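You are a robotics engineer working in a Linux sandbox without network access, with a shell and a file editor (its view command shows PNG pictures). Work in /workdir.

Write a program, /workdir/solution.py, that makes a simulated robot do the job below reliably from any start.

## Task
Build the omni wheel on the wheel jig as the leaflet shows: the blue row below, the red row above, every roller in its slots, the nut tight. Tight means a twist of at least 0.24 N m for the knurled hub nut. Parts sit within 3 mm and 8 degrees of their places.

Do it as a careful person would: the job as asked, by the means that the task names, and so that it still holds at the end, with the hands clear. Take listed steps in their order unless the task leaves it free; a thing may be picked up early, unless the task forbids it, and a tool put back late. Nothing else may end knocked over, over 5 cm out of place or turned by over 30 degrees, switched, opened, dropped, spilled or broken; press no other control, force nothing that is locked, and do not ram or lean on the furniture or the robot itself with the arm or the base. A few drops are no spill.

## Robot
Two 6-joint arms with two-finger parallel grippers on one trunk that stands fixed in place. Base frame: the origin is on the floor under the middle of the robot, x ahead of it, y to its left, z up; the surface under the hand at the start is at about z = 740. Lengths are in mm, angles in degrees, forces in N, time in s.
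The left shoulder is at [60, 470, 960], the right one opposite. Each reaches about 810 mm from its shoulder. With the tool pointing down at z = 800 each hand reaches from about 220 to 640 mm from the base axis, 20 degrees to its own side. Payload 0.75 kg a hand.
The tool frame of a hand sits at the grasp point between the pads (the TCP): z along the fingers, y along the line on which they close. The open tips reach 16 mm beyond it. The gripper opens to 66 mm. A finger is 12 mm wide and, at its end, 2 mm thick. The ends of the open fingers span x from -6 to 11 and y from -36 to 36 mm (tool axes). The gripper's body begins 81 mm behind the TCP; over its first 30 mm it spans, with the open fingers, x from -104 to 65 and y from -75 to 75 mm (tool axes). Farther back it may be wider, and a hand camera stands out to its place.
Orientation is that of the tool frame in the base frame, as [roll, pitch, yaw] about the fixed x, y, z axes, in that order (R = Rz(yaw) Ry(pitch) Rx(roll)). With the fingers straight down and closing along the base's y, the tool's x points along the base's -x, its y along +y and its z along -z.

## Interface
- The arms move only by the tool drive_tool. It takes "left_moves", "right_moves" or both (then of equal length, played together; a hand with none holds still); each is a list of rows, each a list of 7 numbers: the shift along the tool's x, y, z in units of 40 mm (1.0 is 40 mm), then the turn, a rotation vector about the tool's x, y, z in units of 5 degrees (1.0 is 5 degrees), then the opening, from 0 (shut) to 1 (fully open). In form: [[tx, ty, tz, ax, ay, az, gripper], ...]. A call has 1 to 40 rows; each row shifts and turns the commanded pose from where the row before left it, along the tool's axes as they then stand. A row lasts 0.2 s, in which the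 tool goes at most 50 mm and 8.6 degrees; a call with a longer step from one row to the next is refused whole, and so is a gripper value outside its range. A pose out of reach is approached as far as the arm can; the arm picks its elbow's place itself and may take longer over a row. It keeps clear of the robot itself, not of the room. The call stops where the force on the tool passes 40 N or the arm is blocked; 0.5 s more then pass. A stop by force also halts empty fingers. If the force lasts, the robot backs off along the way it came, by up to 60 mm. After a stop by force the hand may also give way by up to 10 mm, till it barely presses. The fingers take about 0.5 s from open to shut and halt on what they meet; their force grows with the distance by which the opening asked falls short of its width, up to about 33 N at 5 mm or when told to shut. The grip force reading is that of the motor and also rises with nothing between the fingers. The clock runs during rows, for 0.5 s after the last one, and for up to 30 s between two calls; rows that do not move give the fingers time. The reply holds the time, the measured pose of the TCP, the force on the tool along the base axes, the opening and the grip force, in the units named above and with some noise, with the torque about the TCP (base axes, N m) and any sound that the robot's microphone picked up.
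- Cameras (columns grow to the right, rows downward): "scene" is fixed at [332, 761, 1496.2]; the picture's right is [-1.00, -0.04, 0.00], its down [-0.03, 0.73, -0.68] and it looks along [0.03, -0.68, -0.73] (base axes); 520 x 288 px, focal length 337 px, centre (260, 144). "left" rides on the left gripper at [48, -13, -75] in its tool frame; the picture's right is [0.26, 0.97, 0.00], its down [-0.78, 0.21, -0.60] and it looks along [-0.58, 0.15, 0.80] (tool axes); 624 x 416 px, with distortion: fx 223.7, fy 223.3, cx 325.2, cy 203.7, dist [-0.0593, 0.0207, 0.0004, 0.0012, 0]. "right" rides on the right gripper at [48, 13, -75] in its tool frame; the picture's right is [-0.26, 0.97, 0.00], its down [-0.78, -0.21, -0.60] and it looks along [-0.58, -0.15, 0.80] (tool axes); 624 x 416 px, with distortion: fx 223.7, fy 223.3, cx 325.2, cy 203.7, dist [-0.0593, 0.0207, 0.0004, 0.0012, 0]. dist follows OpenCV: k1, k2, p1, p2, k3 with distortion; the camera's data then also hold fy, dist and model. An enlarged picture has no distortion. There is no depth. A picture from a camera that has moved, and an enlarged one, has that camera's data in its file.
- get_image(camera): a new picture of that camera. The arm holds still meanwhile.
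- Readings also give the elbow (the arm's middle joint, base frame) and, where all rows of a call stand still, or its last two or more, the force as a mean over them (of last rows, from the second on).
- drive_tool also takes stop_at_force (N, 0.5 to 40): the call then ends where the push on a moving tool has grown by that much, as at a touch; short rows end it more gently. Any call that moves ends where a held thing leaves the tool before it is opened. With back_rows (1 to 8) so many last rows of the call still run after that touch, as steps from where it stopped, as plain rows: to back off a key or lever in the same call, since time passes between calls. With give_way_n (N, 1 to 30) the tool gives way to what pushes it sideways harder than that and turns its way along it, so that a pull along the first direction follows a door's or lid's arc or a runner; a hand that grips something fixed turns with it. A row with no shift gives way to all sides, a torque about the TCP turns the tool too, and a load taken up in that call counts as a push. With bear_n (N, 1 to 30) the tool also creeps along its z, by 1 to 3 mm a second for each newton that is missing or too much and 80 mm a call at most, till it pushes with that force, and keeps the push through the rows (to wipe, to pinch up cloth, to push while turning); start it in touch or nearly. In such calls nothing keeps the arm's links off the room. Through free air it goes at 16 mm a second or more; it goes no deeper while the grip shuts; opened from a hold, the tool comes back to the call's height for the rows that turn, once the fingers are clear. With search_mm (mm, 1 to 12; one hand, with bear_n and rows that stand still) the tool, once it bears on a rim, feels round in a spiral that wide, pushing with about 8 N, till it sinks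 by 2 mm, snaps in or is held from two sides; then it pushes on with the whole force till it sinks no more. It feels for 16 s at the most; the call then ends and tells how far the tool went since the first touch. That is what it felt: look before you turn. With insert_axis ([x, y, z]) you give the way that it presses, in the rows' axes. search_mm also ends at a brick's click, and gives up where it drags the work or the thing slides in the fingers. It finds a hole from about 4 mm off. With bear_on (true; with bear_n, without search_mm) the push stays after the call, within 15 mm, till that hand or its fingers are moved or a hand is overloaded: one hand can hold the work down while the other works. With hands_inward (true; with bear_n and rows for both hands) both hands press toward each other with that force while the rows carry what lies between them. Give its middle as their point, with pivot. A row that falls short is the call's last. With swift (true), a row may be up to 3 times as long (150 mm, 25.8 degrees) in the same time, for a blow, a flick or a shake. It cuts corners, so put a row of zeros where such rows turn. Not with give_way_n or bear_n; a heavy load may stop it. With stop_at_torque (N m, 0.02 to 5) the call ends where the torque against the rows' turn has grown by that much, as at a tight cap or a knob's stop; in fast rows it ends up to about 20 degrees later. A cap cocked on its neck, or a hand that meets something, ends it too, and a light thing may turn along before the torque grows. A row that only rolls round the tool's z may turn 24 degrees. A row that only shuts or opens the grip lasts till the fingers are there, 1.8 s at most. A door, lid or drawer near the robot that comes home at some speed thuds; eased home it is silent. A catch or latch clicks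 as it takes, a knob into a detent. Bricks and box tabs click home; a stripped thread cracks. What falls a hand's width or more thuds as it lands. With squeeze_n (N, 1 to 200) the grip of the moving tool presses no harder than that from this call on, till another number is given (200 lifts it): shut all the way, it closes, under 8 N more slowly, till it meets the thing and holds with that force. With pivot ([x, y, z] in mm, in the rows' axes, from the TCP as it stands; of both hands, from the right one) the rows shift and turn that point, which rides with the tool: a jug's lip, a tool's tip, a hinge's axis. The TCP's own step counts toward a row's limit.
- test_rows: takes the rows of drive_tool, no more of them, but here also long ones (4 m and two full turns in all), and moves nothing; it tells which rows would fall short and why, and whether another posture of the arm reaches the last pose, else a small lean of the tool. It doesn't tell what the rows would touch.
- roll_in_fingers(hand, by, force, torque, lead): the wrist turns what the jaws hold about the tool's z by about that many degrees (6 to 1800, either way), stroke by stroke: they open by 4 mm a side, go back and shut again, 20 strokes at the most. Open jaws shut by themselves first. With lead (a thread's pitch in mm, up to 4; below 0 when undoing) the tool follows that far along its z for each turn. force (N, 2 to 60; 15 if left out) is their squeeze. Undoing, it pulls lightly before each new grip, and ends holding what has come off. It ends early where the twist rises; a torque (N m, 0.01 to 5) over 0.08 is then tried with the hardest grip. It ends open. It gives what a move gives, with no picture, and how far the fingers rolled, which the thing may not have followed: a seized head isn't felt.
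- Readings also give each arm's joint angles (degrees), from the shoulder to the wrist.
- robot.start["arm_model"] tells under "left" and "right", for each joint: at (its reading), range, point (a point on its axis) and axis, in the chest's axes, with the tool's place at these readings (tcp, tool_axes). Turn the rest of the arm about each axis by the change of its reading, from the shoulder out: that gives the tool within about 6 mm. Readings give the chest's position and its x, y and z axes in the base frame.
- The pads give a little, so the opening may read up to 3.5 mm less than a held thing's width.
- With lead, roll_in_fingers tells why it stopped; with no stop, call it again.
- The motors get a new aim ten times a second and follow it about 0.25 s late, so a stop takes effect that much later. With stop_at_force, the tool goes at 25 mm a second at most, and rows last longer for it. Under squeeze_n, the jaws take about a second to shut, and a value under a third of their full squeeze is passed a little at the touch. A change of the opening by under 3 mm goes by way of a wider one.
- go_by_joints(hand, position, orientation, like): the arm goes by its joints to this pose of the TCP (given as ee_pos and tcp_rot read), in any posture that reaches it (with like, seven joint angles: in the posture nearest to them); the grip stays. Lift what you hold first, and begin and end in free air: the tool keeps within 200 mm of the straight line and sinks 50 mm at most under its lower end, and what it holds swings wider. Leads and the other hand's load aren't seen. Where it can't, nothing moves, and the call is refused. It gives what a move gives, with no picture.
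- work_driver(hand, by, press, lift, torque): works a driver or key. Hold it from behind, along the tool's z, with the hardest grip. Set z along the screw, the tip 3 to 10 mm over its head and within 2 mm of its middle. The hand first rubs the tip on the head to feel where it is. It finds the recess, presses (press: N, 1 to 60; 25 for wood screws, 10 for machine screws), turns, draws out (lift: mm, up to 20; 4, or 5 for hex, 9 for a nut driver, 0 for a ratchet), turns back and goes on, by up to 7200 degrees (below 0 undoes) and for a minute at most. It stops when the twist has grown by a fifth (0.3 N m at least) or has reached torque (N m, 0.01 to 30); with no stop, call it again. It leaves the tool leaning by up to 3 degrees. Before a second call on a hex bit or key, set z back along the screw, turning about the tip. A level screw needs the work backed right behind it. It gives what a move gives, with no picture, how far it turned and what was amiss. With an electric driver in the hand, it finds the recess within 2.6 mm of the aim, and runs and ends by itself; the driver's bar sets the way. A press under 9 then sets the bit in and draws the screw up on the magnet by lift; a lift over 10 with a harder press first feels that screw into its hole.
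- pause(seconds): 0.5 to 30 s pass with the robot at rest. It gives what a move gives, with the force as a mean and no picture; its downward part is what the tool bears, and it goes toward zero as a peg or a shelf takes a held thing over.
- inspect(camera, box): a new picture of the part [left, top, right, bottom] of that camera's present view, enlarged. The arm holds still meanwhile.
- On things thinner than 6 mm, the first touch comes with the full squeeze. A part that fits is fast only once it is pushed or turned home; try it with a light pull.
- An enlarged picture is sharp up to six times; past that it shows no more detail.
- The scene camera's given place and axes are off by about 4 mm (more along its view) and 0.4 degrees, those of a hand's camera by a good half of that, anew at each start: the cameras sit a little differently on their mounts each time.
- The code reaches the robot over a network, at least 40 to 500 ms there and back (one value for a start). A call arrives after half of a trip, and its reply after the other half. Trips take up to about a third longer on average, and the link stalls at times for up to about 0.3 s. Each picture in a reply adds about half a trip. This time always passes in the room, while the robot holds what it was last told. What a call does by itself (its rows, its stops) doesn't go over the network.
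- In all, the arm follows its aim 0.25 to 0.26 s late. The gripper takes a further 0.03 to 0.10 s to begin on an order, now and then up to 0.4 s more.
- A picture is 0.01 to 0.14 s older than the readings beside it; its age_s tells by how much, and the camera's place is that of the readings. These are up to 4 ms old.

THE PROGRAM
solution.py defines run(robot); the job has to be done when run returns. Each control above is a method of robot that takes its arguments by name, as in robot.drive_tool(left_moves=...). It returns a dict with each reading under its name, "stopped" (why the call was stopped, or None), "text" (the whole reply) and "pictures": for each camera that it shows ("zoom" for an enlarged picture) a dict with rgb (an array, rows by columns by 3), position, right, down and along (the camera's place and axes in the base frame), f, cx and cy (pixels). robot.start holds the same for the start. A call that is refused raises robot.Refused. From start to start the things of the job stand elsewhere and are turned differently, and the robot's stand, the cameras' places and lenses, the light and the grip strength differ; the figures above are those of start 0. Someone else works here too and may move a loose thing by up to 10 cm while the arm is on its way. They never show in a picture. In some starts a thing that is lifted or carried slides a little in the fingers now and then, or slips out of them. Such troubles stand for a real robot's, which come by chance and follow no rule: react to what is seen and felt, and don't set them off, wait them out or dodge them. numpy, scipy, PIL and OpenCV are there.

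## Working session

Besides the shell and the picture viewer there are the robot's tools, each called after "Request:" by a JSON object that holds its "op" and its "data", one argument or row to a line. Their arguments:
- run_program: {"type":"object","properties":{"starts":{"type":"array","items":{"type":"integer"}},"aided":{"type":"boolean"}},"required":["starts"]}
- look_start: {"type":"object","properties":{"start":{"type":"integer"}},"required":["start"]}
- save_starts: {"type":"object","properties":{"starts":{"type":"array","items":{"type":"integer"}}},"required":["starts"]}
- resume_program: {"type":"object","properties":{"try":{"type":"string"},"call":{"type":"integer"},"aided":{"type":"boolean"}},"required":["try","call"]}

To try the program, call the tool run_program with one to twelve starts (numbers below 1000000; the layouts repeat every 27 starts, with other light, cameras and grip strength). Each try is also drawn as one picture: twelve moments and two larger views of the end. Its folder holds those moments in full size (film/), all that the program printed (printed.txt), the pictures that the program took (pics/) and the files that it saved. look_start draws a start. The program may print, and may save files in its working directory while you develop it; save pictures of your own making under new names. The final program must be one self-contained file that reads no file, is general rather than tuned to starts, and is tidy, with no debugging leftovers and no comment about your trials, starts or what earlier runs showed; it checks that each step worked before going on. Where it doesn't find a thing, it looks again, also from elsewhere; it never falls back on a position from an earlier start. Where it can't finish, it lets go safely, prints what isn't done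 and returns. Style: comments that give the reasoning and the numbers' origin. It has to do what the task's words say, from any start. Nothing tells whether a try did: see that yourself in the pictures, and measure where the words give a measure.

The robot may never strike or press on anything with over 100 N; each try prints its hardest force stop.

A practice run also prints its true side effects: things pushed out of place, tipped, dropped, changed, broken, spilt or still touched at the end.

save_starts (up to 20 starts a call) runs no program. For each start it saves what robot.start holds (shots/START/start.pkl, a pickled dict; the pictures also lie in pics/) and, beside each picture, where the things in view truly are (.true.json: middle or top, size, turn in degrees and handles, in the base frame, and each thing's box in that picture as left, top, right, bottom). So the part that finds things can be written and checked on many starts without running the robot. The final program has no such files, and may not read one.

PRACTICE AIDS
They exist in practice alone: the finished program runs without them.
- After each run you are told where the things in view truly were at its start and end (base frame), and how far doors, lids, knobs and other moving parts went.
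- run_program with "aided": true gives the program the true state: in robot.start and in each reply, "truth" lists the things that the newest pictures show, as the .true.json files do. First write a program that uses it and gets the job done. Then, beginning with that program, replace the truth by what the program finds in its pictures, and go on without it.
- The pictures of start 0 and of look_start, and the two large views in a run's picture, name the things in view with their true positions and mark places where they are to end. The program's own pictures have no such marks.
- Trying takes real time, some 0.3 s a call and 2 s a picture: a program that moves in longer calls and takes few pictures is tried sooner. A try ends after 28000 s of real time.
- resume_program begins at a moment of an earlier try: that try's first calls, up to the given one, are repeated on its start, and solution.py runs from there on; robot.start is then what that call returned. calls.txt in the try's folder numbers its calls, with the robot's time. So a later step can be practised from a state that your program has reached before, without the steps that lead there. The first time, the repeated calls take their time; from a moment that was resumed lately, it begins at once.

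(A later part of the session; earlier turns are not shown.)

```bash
                self.back_off()
            if not self.examine(nut):
                self.things.remove(nut)
                self.search("nut", hub.middle)
                if self.lack("nut") or norm(self.the("nut").middle[:2] - hub.middle[:2]) > 4:
                    self.mount("nut", hub, STACK["nut"])
                nut = self.the("nut")
            if sits(nut, hub.pose @ STACK["nut"] @ shift(z=-THREAD)) and self.twist > TIGHT:
                return
            self.twist = 0
        raise Trouble("the nut does not get tight")

    def build(self):
        for arm in self.arms:
            arm.begin()
        self.survey()
        self.clear_jig()
        while self.steps:
            name, holder, seat = self.steps[0]
            self.mount(name, self.the(holder), seat)
            del self.steps[0]
        self.tighten()
        if not sits(self.the("hub"), self.the("jig").pose @ SOCKET):
            raise Trouble("the wheel has come out of the jig's socket")

    def withdraw(self):
        """Leave the hands empty and clear of the wheel."""
        for _ in range(3):
            try:
                if self.working:
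                    self.travel(self.working, PARKED, TABLE + 120)
                return
            except Trouble:
                self.back_off()


def sits(part, seat):
    """Whether a part is in its seat. A pin beside its slot lifts a roller by 2.5 mm and tilts it by 9 degrees."""
    local = inv(seat) @ part.pose
    axis = 0 if part.name == "roller" else 2
    askew = np.degrees(np.arccos(min(abs(local[axis, axis]), 1)))
    note(*(("   sits", part.name, local[:3, 3], askew) if norm(local[:3, 3]) < 25 else ()))
    return norm(local[:2, 3]) < 2.8 and -2.5 < local[2, 3] < 2.2 and askew < 7


def run(robot):
    job = Job(robot)
    try:
        job.build()
        print(f"The wheel is built; the nut took a twist of {job.twist:.2f} N m.")
    except Trouble as trouble:
        left = [name for name, _, _ in job.steps] + ["tightening the nut"] * bool(job.twist < TIGHT)
        print(f"Not done, as {trouble}. Still lacking: {', '.join(left) or 'nothing else'}.")
        if job.working:
            job.back_off()
    job.withdraw()
E
cat > dev/t_common.py <<'E'

import sys,os,pickle,traceback,time,json,fcntl,resource,ctypes,gc; sys.path.insert(0,'/workdir/dev')
from logw import Log
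def fmt(w):
    if isinstance(w,(list,tuple,np.ndarray)):
        try: return '['+' '.join('%.1f'%x for x in np.ravel(w))+']'
        except Exception: return str(w)
    return '%.2f'%w if isinstance(w,(float,np.floating)) else str(w)
def note(*words):
    if words:
        with open('notes.txt','a') as f: f.write(' '.join(map(fmt,words))+'\n')
def dump(job):
    R=job.arms[0].robot;k=len(STEPS)-len(job.steps)
    S=dict(k=k,n=R.n,arms=[{a:b for a,b in vars(x).items() if a not in('robot','reply')} for x in job.arms],things=[{a:b for a,b in vars(t).items() if a!='shape'} for t in job.things],
      clutter=job.clutter[::2,::2].astype(np.int16),bare=job.bare[::2,::2],working=job.working and job.working.side)
    pickle.dump(S,open('state%04d.pkl'%R.n,'wb'));gc.collect();ctypes.CDLL('libc.so.6').malloc_trim(0)
    note('#### STATE',k,'call',R.n,'wall %.0f cpu %.0f mem %.0f'%(time.time()-R.t0,time.process_time(),resource.getrusage(0).ru_maxrss/1e3))
def restore(job,f):
    S=pickle.load(open(f,'rb'));job.arms[0].robot.n=S['n']
    for a,d in zip(job.arms,S['arms']):
        vars(a).update(d)
        if a.side==S['working']: job.working=a
    for d in S['things']:
        t=Thing(d['name'],d['pose']);vars(t).update(d);job.things.append(t)
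    job.clutter,job.bare=[x.repeat(2,0).repeat(2,1) for x in (S['clutter'].astype(np.float32),S['bare'])];del job.steps[:S['k']]
E
cat > dev/t_job.py <<'E'
_run,_Job=run,Job
def locked(f):
    def g(*a,**k):
        with open('/tmp/heavy%d.lock'%(os.getpid()%2),'w') as h:
            fcntl.flock(h,fcntl.LOCK_EX);r=f(*a,**k);ctypes.CDLL('libc.so.6').malloc_trim(0);return r
    return g
calibrate_roughly,Overview=locked(calibrate_roughly),locked(Overview)
class Job(_Job):
    def mount(s,*a): dump(s);super().mount(*a)
    def tighten(s): dump(s);super().tighten()
    def clear_jig(s):
        if len(s.steps)==len(STEPS): dump(s);super().clear_jig()
    def build(s):
        R=s.arms[0].robot
        if R.start['time']>1:
            for a in s.arms: a.pause();a.begin=lambda:None
            F=json.load(open('/workdir/dev/cfg.json'))
            restore(s,min(F,key=lambda f:sum(norm(d['q']-a.q) for d,a in zip(pickle.load(open(f,'rb'))['arms'],s.arms))));s.survey=lambda:None
        super().build()
    def withdraw(s): super().withdraw();dump(s);note('END twist',s.twist,'steps left',len(s.steps))
def run(robot):
    try: _run(Log(robot))
    except BaseException as e: note(traceback.format_exc());print(repr(e)[:300])
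E
sed -i 's/time.time()-s.t0>2700/time.time()-s.t0>3600/' dev/logw.py
python - <<'E'
p='/workdir/dev/off.py';s=open(p).read()
s=s.replace("for a in arms.values(): a.know_camera(L[0][2])","for a in arms.values():\n        if a.side in L[0][2]['pictures']: a.read(L[0][2]);a.know_camera(L[0][2]['pictures'][a.side])")
s=s.replace("arms[kw['camera']].know_camera(r if 'left_ee_pos' in r else dict(L[i+1][2],pictures=r['pictures']))","arms[kw['camera']].know_camera(r['pictures'][kw['camera']])")
s=s.replace("from logw import *\n","from logw import *\nexec(open('/workdir/dev/t_common.py').read())\ndef note(*w):\n    if w: print(*map(fmt,w))\nlib.note=note\n")
open(p,'w').write(s)
E
./build.sh "dev/t_common.py dev/t_job.py"
cat > dev/t_dry.py <<'E'
# offline dry run: recorded survey pictures, ideal arm, no vision afterwards
import sys;sys.path.insert(0,'/workdir/dev')
from off import *
class Sim:
    class Refused(Exception): pass
    def __init__(s): s.n=0;s.t=0;s.w={'left':66,'right':66};s.turned=0
    def reply(s,a):
        s.n+=1;s.t+=1;q=a.joints(a.cmd,False);q=q-a.lag(q,1);T=a.frames(q,False)[-1]
        if near_trunk(a,a.joints(a.cmd,False)) : print('NEAR TRUNK')
        return {a.side+'_joint angles':np.insert(q*a.signs,2,0),a.side+'_ee_pos':T[:3,3],a.side+'_gripper_width':s.w[a.side],a.side+'_grip_force':0,a.side+'_ft_torque':[0,0,max(0,s.turned-2100)*.0045],'stopped':None,'text':''}
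    def pause(s,seconds): return s.reply(job.working)
    def go_by_joints(s,hand,position,orientation,like):
        a=A[hand];a.cmd=shift(*position);a.cmd[:3,:3]=Rotation.from_euler('xyz',orientation,degrees=True).as_matrix();return s.reply(a)
    def drive_tool(s,**k):
        a=A['left' if 'left_moves' in k else 'right']
        for r in k[a.side+'_moves']:
            st=np.array(r[:6])*ROW;s.t+=.2
            if norm(st[:3])>50 or norm(st[3:])>8.6: print('LONG ROW',st);traceback.print_stack(limit=5)
            a.cmd=a.cmd@nudge(np.eye(4),st);s.w[a.side]=r[6]*66 or s.hold-1
            if r[6]==0 and not job.steps: s.turned+=norm(st[3:])
            q=a.joints(a.cmd,False)
            if q[1]>69.5 or q[4]<12 or q[2]<20 or abs(q[5])>175: print('LIMIT',q.round())
        return s.reply(a)
for st in sys.argv[1:]:
    arms,views,L=replay(f'/workdir/runs/014_start{st}');R=Sim();job=Job(R);job.arms=arms;A={a.side:a for a in arms};t0=time.time()
    for a in arms: a.robot=R;a.begin=lambda a=a:a.start_at(PARKED)
    job.scan=lambda:views[:48]
    def look(point,d,r,c):
        arm=min(arms,key=lambda arm: norm(arm.shoulder - point));V=viewpoints(arm,point,d,c,job.relief())
        if len(V)<c: print('few views',point,len(V))
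        for t in V: job.travel(arm,arm.joints(t),TABLE+90)
    def examine(p):
        look(p.middle,190,0,3)
        if p not in job.things: print('doubtful',p.name,p.middle,p.score)
        return True
    job.examine=examine;job.observe=lambda *a:1;job.feel=lambda a:None
    pick=job.pick
    def pk(part,move): R.hold=move.width;pick(part,move)
    job.pick=pk
    out=[]
    def nt(*w):
        if w and w[0]=='== plan': out.append('%s%s%.0f%s'%(w[2][0],w[4][0].upper(),w[5],'' if w[7] else '*'))
        elif w and w[0] in('TROUBLE','== stroke'): note(*w)
    lib.note=nt
    job.build();job.withdraw();print(st,' '.join(out),'calls',R.n,'sim',round(R.t),'cpu %.0f'%(time.time()-t0),'mem',resource.getrusage(0).ru_maxrss//1000,job.twist)
E
python dev/t_dry.py 0 2>&1 | tail -30
```

```text
== stroke 728 left 10.72 120 30.00
0 rR18* hL1 bL1 rL5 rL8 rL9 rR10* rL4 rR23 rR4 bL1 rL1 rR8 rR10* rL4 rR9 rR5 rR16* rL8 rR22* rL11 rL1 wL2 nL1 calls 934 sim 2384 cpu 68 mem 387 0.36263141084286693
```

```bash
cd /workdir && wc -l parts/*.py && cat build.sh && cat dev/t_common.py dev/t_job.py
```

```text
   72 parts/1_geometry.py
  108 parts/2_shapes.py
  260 parts/3_arm.py
  417 parts/4_vision.py
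  250 parts/5_plan.py
  457 parts/6_job.py
 1564 total
#!/bin/bash
# build.sh [extra file] : parts -> dev/lib.py ; parts (+extra) -> solution.py
cd /workdir; cat parts/*.py > dev/lib.py; cat parts/*.py $1 > solution.py

import sys,os,pickle,traceback,time,json,fcntl,resource,ctypes,gc; sys.path.insert(0,'/workdir/dev')
from logw import Log
def fmt(w):
    if isinstance(w,(list,tuple,np.ndarray)):
        try: return '['+' '.join('%.1f'%x for x in np.ravel(w))+']'
        except Exception: return str(w)
    return '%.2f'%w if isinstance(w,(float,np.floating)) else str(w)
def note(*words):
    if words:
        with open('notes.txt','a') as f: f.write(' '.join(map(fmt,words))+'\n')
def dump(job):
    R=job.arms[0].robot;k=len(STEPS)-len(job.steps)
    S=dict(k=k,n=R.n,arms=[{a:b for a,b in vars(x).items() if a not in('robot','reply')} for x in job.arms],things=[{a:b for a,b in vars(t).items() if a!='shape'} for t in job.things],
      clutter=job.clutter[::2,::2].astype(np.int16),bare=job.bare[::2,::2],working=job.working and job.working.side)
    pickle.dump(S,open('state%04d.pkl'%R.n,'wb'));gc.collect();ctypes.CDLL('libc.so.6').malloc_trim(0)
    note('#### STATE',k,'call',R.n,'wall %.0f cpu %.0f mem %.0f'%(time.time()-R.t0,time.process_time(),resource.getrusage(0).ru_maxrss/1e3))
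def restore(job,f):
    S=pickle.load(open(f,'rb'));job.arms[0].robot.n=S['n']
    for a,d in zip(job.arms,S['arms']):
        vars(a).update(d)
        if a.side==S['working']: job.working=a
    for d in S['things']:
        t=Thing(d['name'],d['pose']);vars(t).update(d);job.things.append(t)
    job.clutter,job.bare=[x.repeat(2,0).repeat(2,1) for x in (S['clutter'].astype(np.float32),S['bare'])];del job.steps[:S['k']]
_run,_Job=run,Job
def locked(f):
    def g(*a,**k):
        with open('/tmp/heavy%d.lock'%(os.getpid()%2),'w') as h:
            fcntl.flock(h,fcntl.LOCK_EX);r=f(*a,**k);ctypes.CDLL('libc.so.6').malloc_trim(0);return r
    return g
calibrate_roughly,Overview=locked(calibrate_roughly),locked(Overview)
class Job(_Job):
    def mount(s,*a): dump(s);super().mount(*a)
    def tighten(s): dump(s);super().tighten()
    def clear_jig(s):
        if len(s.steps)==len(STEPS): dump(s);super().clear_jig()
    def build(s):
        R=s.arms[0].robot
        if R.start['time']>1:
            for a in s.arms: a.pause();a.begin=lambda:None
            F=json.load(open('/workdir/dev/cfg.json'))
            restore(s,min(F,key=lambda f:sum(norm(d['q']-a.q) for d,a in zip(pickle.load(open(f,'rb'))['arms'],s.arms))));s.survey=lambda:None
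        super().build()
    def withdraw(s): super().withdraw();dump(s);note('END twist',s.twist,'steps left',len(s.steps))
def run(robot):
    try: _run(Log(robot))
    except BaseException as e: note(traceback.format_exc());print(repr(e)[:300])
```

```bash
cd /workdir && cat parts/6_job.py
```

```text
# ------------------------------------------------------------------- the job

# The leaflet's steps: a part, what it goes on, and its seat there. The heights add up the parts'
# thicknesses from the hub's flange. The nut first rests on the stud's end, THREAD above the washer.
STACK = {"blue disc": shift(z=10), "blue cover": shift(z=20), "red disc": shift(z=35) @ rz(30),
         "red cover": shift(z=45) @ rz(30), "washer": shift(z=60), "nut": shift(z=71.5)}
SOCKET = shift(z=28) @ rz(30)
POCKETS = rz(np.arange(6) * 60) @ shift(39, 0, 7) @ rz(90)
STEPS = [("hub", "jig", SOCKET)] + [step for name, seat in STACK.items() for step in
                                    [(name, "hub", seat)] + [("roller", name, pocket) for pocket in POCKETS if "disc" in name]]
THREAD, PITCH = 7.5, 1.5
# Twists in N m: a free nut reads under 0.1. The aim lies above the task's measure by thrice the reading's noise.
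BEARING, TIGHT, AIMED_TWIST = 0.15, 0.24, 0.36


class Job:
    def __init__(self, robot):
        self.arms = [Arm(robot, "left"), Arm(robot, "right")]
        self.things, self.steps, self.twist = [], list(STEPS), 0
        self.held = self.grasp = self.working = None      # the grasp is the tool's pose in the held part's frame
        self.clutter, self.bare = level_grid(BENCH, TABLE, 1)[..., 2].copy(), True

    def the(self, name):
        return next(thing for thing in self.things if thing.name == name)

    def loose(self, *names):
        return [thing for thing in self.things if thing.name in names and not thing.mounted]

    def lack(self, name):
        """How many things of this name are still to be found."""
        return (12 if name == "roller" else 1) - sum(thing.name == name for thing in self.things)

    def relief(self, *without):
        return Relief(self.clutter, [thing for thing in self.things if thing not in (*without, self.held)])

    def future(self, *without):
        """The relief with the finished wheel on the jig."""
        hub = self.the("jig").pose @ SOCKET
        wheel = [Thing(name, hub @ seat) for name, seat in STACK.items()] + [Thing("hub", hub)]
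        return Relief(self.relief(*without).maps[0], wheel)

    def travel(self, arm, goal, lowest=TABLE):
        """Go to a posture over everything on the way; the other arm makes room first."""
        if self.working not in (None, arm):
            self.travel(self.working, PARKED, TABLE + 120)
        self.working = arm
        load = apply(inv(self.grasp), self.held.shape.corners[::3]) if self.held else BODY[:0]
        arm.follow(route(arm, goal, self.relief(), load, lowest), 0.6 if self.held else 1)
        arm.start_at(arm.aim)       # relative rows let the commanded pose drift by millimetres

    # ---- looking

    def scan(self):
        """Pictures of the whole work place, a wide and a narrow one from each pose."""
        views = []
        for arm in self.arms[::-1]:
            for pose in survey_poses(arm):
                self.travel(arm, arm.joints(pose))
                views += [arm.view([0, 0, 624, 416]), arm.view([156, 0, 468, 208])]
        return views

    def look_around(self, point, distance, radius, count):
        arm, views = min(self.arms, key=lambda arm: norm(arm.shoulder - point)), []
        for tool in viewpoints(arm, point, distance, count, self.relief()):
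            self.travel(arm, arm.joints(tool), TABLE + 90)
            views.append(arm.look(point, radius))
        return views

    def examine(self, part):
        """Whether close pictures show the part about where it is taken to be; they refine its pose and the wheel's."""
        near = norm(part.middle[:2] - self.the("jig").middle[:2]) < 55
        views = self.look_around(part.middle, 190, 72 if near else part.shape.radius + 25, 3)
        group = [thing for thing in self.things if near and (thing.mounted or thing.name == "jig") and thing is not part]
        for thing in [*group, part]:
            thing.expect(2, 2, 3 if thing.mounted else 6)
        adjust(list(itertools.product([*group, part], views)), [*self.things, part], (3, 2, 1.2, 0.8))
        part.score = agreement(part, views, self.things, 0.5)[0]
        note("examined", self.working.robot.n, part.name, part.middle, part.score, len(views))
        return part.score > (0.25 if part.name == "roller" else 0.4)

    def gather(self, overview, names, sure=1):
        """Add the lacking things of these names; finds that agree less than `sure` must stand a close look."""
        finds = [thing for name in names if self.lack(name) for thing in find(name, overview, self.things, self.lack(name))]
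        for thing in distinct(finds):
            if self.lack(thing.name) and thing.score > 0.2 and (thing.score > sure or self.examine(thing)):
                self.things.append(thing)
                note("found", thing.name, thing.middle, thing.score)
                if thing.name == "washer" and abs(thing.pose[2, 3] - TABLE - 14) < 2.5:
                    self.things.append(Thing("stand", shift(*thing.pose[:2, 3], TABLE)))

    def survey(self):
        """Find everything and calibrate the arms, each by means of the other, from large things to small."""
        views = []
        for _ in range(3):
            views += self.scan()
            calibrate_roughly(self.arms, views)
            self.things, overview = [], Overview(views[::2])
            for names in (["jig"], ["tray"], ["board"], ["blue disc", "red disc", "blue cover", "red cover"]):
                self.gather(overview, names, 0)
            if not self.lack("jig") and len(self.things) > 4:
                break
        else:
            raise Trouble("the jig and the discs are not to be seen")
        calibrate_finely(self.arms, views, self.things)
        overview = Overview(views)
        self.clutter, self.bare = surroundings(overview, self.things)
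        self.gather(overview, ["hub", "washer", "nut"], 0.45)
        self.gather(overview, ["roller"], 0.4)
        calibrate_finely(self.arms, views, [thing for thing in self.things if thing.name != "stand"])
        self.clutter, self.bare = surroundings(overview, self.things)

    def search(self, name, place=None):
        """Look for a lost part round a place, and failing that all over the table."""
        bare = (self.bare & (self.relief().maps[0] <= TABLE))[::2, ::2]
        if place is not None:
            views = self.look_around(np.array([*np.clip(place[:2], (320, -420), (680, 560)), TABLE]), 280, 170, 5)
            if views:
                self.gather(Overview(views, bare), [name])
        if self.lack(name):
            self.gather(Overview(self.scan(), bare), [name])

    def observe(self, arm, thing, span):
        """Fit a thing's pose to a new picture, searching within `span` mm. Gives the agreement."""
        view, before = arm.look(thing.middle, thing.shape.radius + span + 8), thing.pose
        if span:
            seek(thing, [view], self.things, span, [0], [(0, 0, 0)], 1.0)
        thing.expect(5, 0.7, 1.5)
        adjust([(thing, view)], self.things, (2, 1.2, 0.8))
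        score = agreement(thing, [view], self.things, 0.5)[0]
        note("saw", arm.robot.n, thing.name, between(before, thing.pose), score)
        if score < 0.2:
            thing.pose = before
        return score

    def feel(self, arm):
        """See how the held part sits in the fingers."""
        part = self.held
        view = arm.look(apply(arm.pose @ inv(self.grasp), part.shape.middle), part.shape.radius + 8)
        fits = []
        for slid in (False, True):
            part.pose = view.tool @ inv(self.grasp)
            if slid:
                seek(part, [view], (), 6, range(-8, 5, 2), np.outer(range(-24, 25, 6), view.tool[:3, 1]), 1.2)
            part.expect(1.5, 1.5, 5)
            adjust([(part, view)], (), (3, 2, 1.2, 0.8))
            fits.append((agreement(part, [view], (), 0.5)[0] - 0.05 * slid, part.pose))
            if fits[0][0] > 0.4:
                break
        score, part.pose = max(fits, key=lambda fit: fit[0])
        note("in hand", arm.robot.n, between(inv(self.grasp), inv(view.tool) @ part.pose), [100 * fit[0] for fit in fits], (inv(view.tool) @ part.pose)[:3, 3], arm.width)
        if score < 0.2:
            raise Trouble(f"the {part.name} has shifted in the fingers")
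        self.grasp = inv(part.pose) @ view.tool
        # No picture shows a round part's spin, so it counts as square to the hand.
        if part.name == "roller":
            self.grasp = rx(np.degrees(np.arctan2(-self.grasp[1, 2], -self.grasp[2, 2]))) @ self.grasp
        elif part.name in ("washer", "nut"):
            self.grasp = rz(-heading(self.grasp[:, 1])) @ self.grasp

    # ---- handling

    def lower(self, arm, goal, heights, across=0.8):
        """Come down through these heights over the goal, but no farther once something bears the hand."""
        for height in heights:
            arm.creep(shift(z=height) @ goal, across)
            note("  at", height, tip_step(arm.goal, arm.pose), between(arm.goal, arm.pose)[3:5], arm.push)
            if arm.push > 6 and tip_step(arm.goal, arm.pose)[3] > 4:
                break

    def pick(self, part, move):
        arm, grasp = move.arm, inv(levelled(part)) @ move.pick
        above = apply(part.pose, part.shape.corners)[:, 2].max() - apply(move.pick, TIP)[2] + 16
        self.travel(arm, arm.joints(shift(z=above) @ move.pick @ shift(z=-60)), TABLE + 90)
        if self.observe(arm, part, 10) < 0.2:
            raise Trouble(f"the {part.name} is not where it was")
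        arm.follow([arm.above(levelled(part) @ grasp, above + rise) for rise in (22, 11, 0)], 0.4)
        if self.observe(arm, part, 3) < 0.25:
            raise Trouble(f"the {part.name} is not where it was")
        tool = levelled(part) @ grasp
        if part.name == "washer" and apply(grasp, TIP)[2] > 0:
            tool = shift(z=-3) @ tool       # the tips shut along the table
        arm.grip(move.width + move.gap)
        self.lower(arm, tool, [above - 8])
        arm.settle(1.2)
        self.lower(arm, tool, [*np.arange(above - 16, 9, -9), 6, 2.5, 0])
        arm.settle(0.8, 1.2)
        note("closing", tip_step(arm.goal, arm.pose), arm.push)
        arm.grip(0, 20)
        note("closed", tip_step(arm.goal, arm.pose), arm.width, arm.reply[arm.side + "_grip_force"])
        if not -4.5 < arm.width - move.width < 2:
            raise Trouble(f"the fingers missed the {part.name}")
        inside = inv(arm.pose) @ levelled(part)
        inside[1, 3] = inv(grasp)[1, 3]       # the fingers centre what they shut on
        self.held, self.grasp = part, inv(inside)
        arm.rise(max(self.relief().depth(part.pose[None, :3, 3]), 8) + 18)      # off whatever it is threaded on
        self.feel(arm)

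    def ending(self, arm, target, drops=False):
        """The cost of putting the held part down at a target as it now sits in the fingers, and the tool's pose."""
        ends = Options(arm, self.held.name, [(self.grasp, arm.width + 1, 0)], target, self.relief(), NARROW_GAP, drops)
        return ends.costs[0], ends.tools[0]

    def put(self, arm, target, holder=None):
        """Bring the held part to a target, on the table or on its holder, and let go."""
        part, drops = self.held, holder is not None and self.held.name == "roller"
        # Fingers that reach below the part let it go that much higher.
        for rise in (0, 2, 4, 6):
            cost, tool = self.ending(arm, shift(z=rise) @ target, drops)
            if cost < FAR:
                break
        else:
            raise Trouble(f"the {part.name} cannot be put down as it is held")
        note("goal cost", cost, rise)
        aimed, entry = tool @ inv(self.grasp), 0
        if holder and not drops:
            entry = max(apply(holder.pose, holder.shape.corners)[:, 2].max() - aimed[2, 3], 0)
        self.travel(arm, arm.above(tool, entry + 40))
        arm.follow([arm.above(tool, entry + rise) for rise in (28, 18)], 0.3)
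        self.feel(arm)
        if drops:       # The hub has play in its socket, so the disc may have turned.
            before = holder.pose
            self.observe(arm, holder, 0)
            aimed = holder.pose @ inv(before) @ aimed
        tool = aimed @ self.grasp
        if norm(between(arm.goal, tool)[3:5]) > 3 + entry / 20:
            arm.follow([arm.above(tool, entry + rise) for rise in (40, 28, 18)], 0.3)
        self.lower(arm, tool, entry + np.array([11, 7, 4]))
        arm.settle(0.8)
        if entry > 20:      # The stud leaves room for one more trim before the hexagon begins.
            self.lower(arm, tool, entry - np.array([3, 9]))
            arm.settle(0.8)
            entry -= 13
        self.lower(arm, tool, np.linspace(entry + 4, 0, int(entry / 7) + 3)[1:], 0.4 if entry else 0.8)
        arm.settle(3 if entry else 0.8, 1.5)
        note("releasing", tip_step(tool, arm.pose), between(tool, arm.pose)[3:5], arm.push)
        part.pose = min(target @ symmetries(part.name), key=lambda pose: norm(between(pose, aimed)))
        self.let_go(arm)

    def let_go(self, arm):
        """Open a little, rise over all that is round the fingers, and only then open wide."""
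        self.held = None
        arm.grip(arm.width + 1 + NARROW_GAP)
        arm.rise(np.clip(self.relief().depth(apply(arm.pose, [TIP]), 12), 15, 70) + 14)
        arm.opening = OPEN

    def back_off(self):
        """After a trouble: set down what the hand may still hold, and get it into free air."""
        arm = self.working
        for last in (False, False, True):
            try:
                arm.pause()
                if self.held and arm.width > 10 and not last:
                    arm.rise(np.clip(self.relief().depth(apply(arm.pose, [TIP]), 12), 0, 70) + 25)
                    arm.start_at(arm.aim)
                    spots = rests(self.arms, self.held, self.future(), self.bare)
                    self.put(arm, min(spots, key=lambda spot: self.ending(arm, shift(z=4) @ spot)[0]))
                else:
                    self.let_go(arm)
                    arm.start_at(arm.aim)
                return
            except Trouble as trouble:
                print(f"While backing off: {trouble}.")

    def carry(self, part, holder, seat, failures):
        """One move of a part toward its seat on the holder, or without these to a rest. Tells whether it worked."""
        # The fingers reach below the washer, so it is let go a little above its seat.
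        target = holder and holder.pose @ seat @ shift(z=3.5 * (part.name == "washer"))
        move = plan(self.arms, part, target, self.relief(part), self.bare, self.future(part), failures)
        note("== plan", move.arm.robot.n, part.name, part.middle, move.arm.side, move.cost, move.width, move.target is target, np.degrees(np.arccos(-0.99999 * np.array([move.pick[2, 2], move.place[2, 2]]))))
        try:
            if move.cost >= FAR:
                raise Trouble(f"no hand can get at the {part.name}")
            self.pick(part, move)
            self.put(move.arm, move.target, holder if move.target is target else None)
            if move.target is target:
                part.pose = part.pose @ shift(z=-3.5 * (part.name == "washer"))
                if not (self.examine(part) and sits(part, holder.pose @ seat)):
                    raise Trouble(f"the {part.name} is not in its seat")
            return True
        except Trouble as trouble:
            note("TROUBLE", move.arm.robot.n, trouble, self.working.pose[:3, 3])
            print(f"Looking again: {trouble}.")
            if self.held:
                part.pose = move.arm.pose @ inv(self.grasp)
            self.back_off()
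            self.things.remove(part)
            self.search(part.name, part.middle)
            return False

    def easiest(self, part, relief):
        return [Options(arm, part.name, grasps(part.name), levelled(part), relief, WIDE_GAP) for arm in self.arms]

    def clear_jig(self):
        """Move away the small parts that the growing wheel would make hard to take."""
        def in_the_way(part):
            now, later = [min(end.costs.min() for end in self.easiest(part, relief))
                          for relief in (self.relief(part), self.future(part))]
            return later > min(now + 8, 22) and norm(part.middle - self.the("jig").middle) < 150

        failures = 0
        for _ in range(10):
            parts = list(filter(in_the_way, self.loose("roller", "nut")))
            if not parts:
                break
            failures += not self.carry(parts[failures % len(parts)], None, None, failures)

    def choose(self, parts, seat):
        """The roller that suits a pocket best; one that has strayed onto the wheel goes first."""
        places = [Options(arm, "roller", grasps("roller"), seat, self.relief(*parts), NARROW_GAP, True) for arm in self.arms]

        def cost(part):
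            picks = self.easiest(part, self.relief(part))
            least = min(end.costs.min() for end in picks)
            return (min(move.cost for move in map(Move, picks, places)) - 0.7 * min(least, 20) + FAR * (least >= FAR)
                    - 4 * FAR * (part.middle[2] > TABLE + 40))
        return min(parts, key=cost)

    def mount(self, name, holder, seat):
        failures = 0
        for _ in range(12):
            if not self.loose(name):
                self.search(name, holder.middle)
            parts = self.loose(name)
            if not parts:
                raise Trouble(f"no {name} is to be seen")
            for part in parts:
                if sits(part, holder.pose @ seat):
                    part.mounted = True
                    return
            part = self.choose(parts, holder.pose @ seat) if name == "roller" else parts[0]
            failures += not self.carry(part, holder, seat, failures)
        raise Trouble(f"the {name} does not go into its seat")

    def turn_nut(self, arm, tool, first, last, gap):
        """One stroke from one angle to another, with the nut `gap` above the washer. Gives the angle reached.

        The twist rises over the last 70 degrees or so. Fingers that slip on the knurl roll the nut
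        sideways and would tip the wheel, so the steps get short and end where the twist rises no more.
        """
        angle, peak = first, (-1, first)
        while angle < last and self.twist < AIMED_TWIST and (self.twist < BEARING or angle - peak[1] < 20):
            step = min(5 if self.twist > BEARING else 15 if gap - angle * PITCH / 360 < 1.5 else 60, last - angle)
            arm.follow(arm.joints(tool(np.linspace(angle, angle + step, int(step / 6) + 2)[1:])))
            angle, twists = angle + step, [arm.twist]
            while len(twists) < 3 and np.mean(twists) > max(self.twist, BEARING):
                arm.pause()
                twists.append(arm.twist)
            peak = max(peak, (np.mean(twists), angle))
            self.twist = max(self.twist, peak[0])
            note("  turn", angle, np.multiply(twists, 100), tip_step(arm.goal, arm.pose), arm.width, arm.reply[arm.side + "_grip_force"])
        return angle

    def screw_down(self, nut, hub):
        """Run the nut down and tighten it, stroke by stroke, with the hardest grip."""
        seat = shift(*nut.pose[:2, 3], (hub.pose @ STACK["nut"])[2, 3] - THREAD)
        strokes = {arm: best_stroke(arm, seat, self.relief(nut)) for arm in self.arms}
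        arm = min(strokes, key=lambda arm: strokes[arm][0])
        cost, grasp, span = strokes[arm]
        note("== stroke", arm.robot.n, arm.side, cost, span, np.degrees(np.arccos(-0.99999 * grasp[2, 2])))
        if cost >= FAR:
            raise Trouble("no hand can turn the nut")
        gap, width, tries = nut.pose[2, 3] - seat[2, 3], HOLDS["nut"][0], 0

        def tool(angle, rise=0):
            return shift(z=max(gap, 0) + rise) @ seat @ rz(-angle) @ grasp

        self.travel(arm, arm.above(tool(0), 45))
        arm.opening = width + WIDE_GAP
        arm.follow([arm.above(tool(0), rise) for rise in (30, 16)], 0.3)
        arm.settle(1.5)
        self.lower(arm, tool(0), (10, 4))
        # The thread may take a turn or two to catch.
        while gap > -4 * PITCH:
            arm.creep(tool(8 * (tries % 4)))
            arm.settle(1.2, 1.5)
            arm.grip(0)
            if abs(arm.width - width) > 4:
                raise Trouble("the fingers missed the nut")
            angle = self.turn_nut(arm, tool, 8 * (tries % 4), span, gap)
            gap -= angle * PITCH / 360
            tries += self.twist > BEARING
            if self.twist > AIMED_TWIST or tries == 8 or tries >= 4 and self.twist > (TIGHT + AIMED_TWIST) / 2:
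                break
            # Each new try on the tight nut meets the knurl at another angle.
            arm.grip(width + WIDE_GAP)
            arm.start_at(arm.aim)
            back = arm.joints(tool(np.linspace(angle, 8 * (tries % 4), int(angle / 12) + 2), 9))
            arm.follow([*back, arm.above(tool(8 * (tries % 4)), 4)])
        nut.pose = shift(z=max(gap, 0) if self.twist > BEARING else THREAD) @ seat
        self.let_go(arm)

    def tighten(self):
        nut, hub = self.the("nut"), self.the("hub")
        for _ in range(3):
            try:
                self.screw_down(nut, hub)
            except Trouble as trouble:
                note("TROUBLE", self.working.robot.n, trouble, self.working.pose[:3, 3])
                print(f"Looking again: {trouble}.")
                self.back_off()
            if not self.examine(nut):
                self.things.remove(nut)
                self.search("nut", hub.middle)
                if self.lack("nut") or norm(self.the("nut").middle[:2] - hub.middle[:2]) > 4:
                    self.mount("nut", hub, STACK["nut"])
                nut = self.the("nut")
            if sits(nut, hub.pose @ STACK["nut"] @ shift(z=-THREAD)) and self.twist > TIGHT:
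                return
            self.twist = 0
        raise Trouble("the nut does not get tight")

    def build(self):
        for arm in self.arms:
            arm.begin()
        self.survey()
        self.clear_jig()
        while self.steps:
            name, holder, seat = self.steps[0]
            self.mount(name, self.the(holder), seat)
            del self.steps[0]
        self.tighten()
        if not sits(self.the("hub"), self.the("jig").pose @ SOCKET):
            raise Trouble("the wheel has come out of the jig's socket")

    def withdraw(self):
        """Leave the hands empty and clear of the wheel."""
        for _ in range(3):
            try:
                if self.working:
                    self.travel(self.working, PARKED, TABLE + 120)
                return
            except Trouble:
                self.back_off()


def sits(part, seat):
    """Whether a part is in its seat. A pin beside its slot lifts a roller by 2.5 mm and tilts it by 9 degrees."""
    local = inv(seat) @ part.pose
    axis = 0 if part.name == "roller" else 2
    askew = np.degrees(np.arccos(min(abs(local[axis, axis]), 1)))
    note(*(("   sits", part.name, local[:3, 3], askew) if norm(local[:3, 3]) < 25 else ()))
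    return norm(local[:2, 3]) < 2.8 and -2.5 < local[2, 3] < 2.2 and askew < 7


def run(robot):
    job = Job(robot)
    try:
        job.build()
        print(f"The wheel is built; the nut took a twist of {job.twist:.2f} N m.")
    except Trouble as trouble:
        left = [name for name, _, _ in job.steps] + ["tightening the nut"] * bool(job.twist < TIGHT)
        print(f"Not done, as {trouble}. Still lacking: {', '.join(left) or 'nothing else'}.")
        if job.working:
            job.back_off()
    job.withdraw()
```

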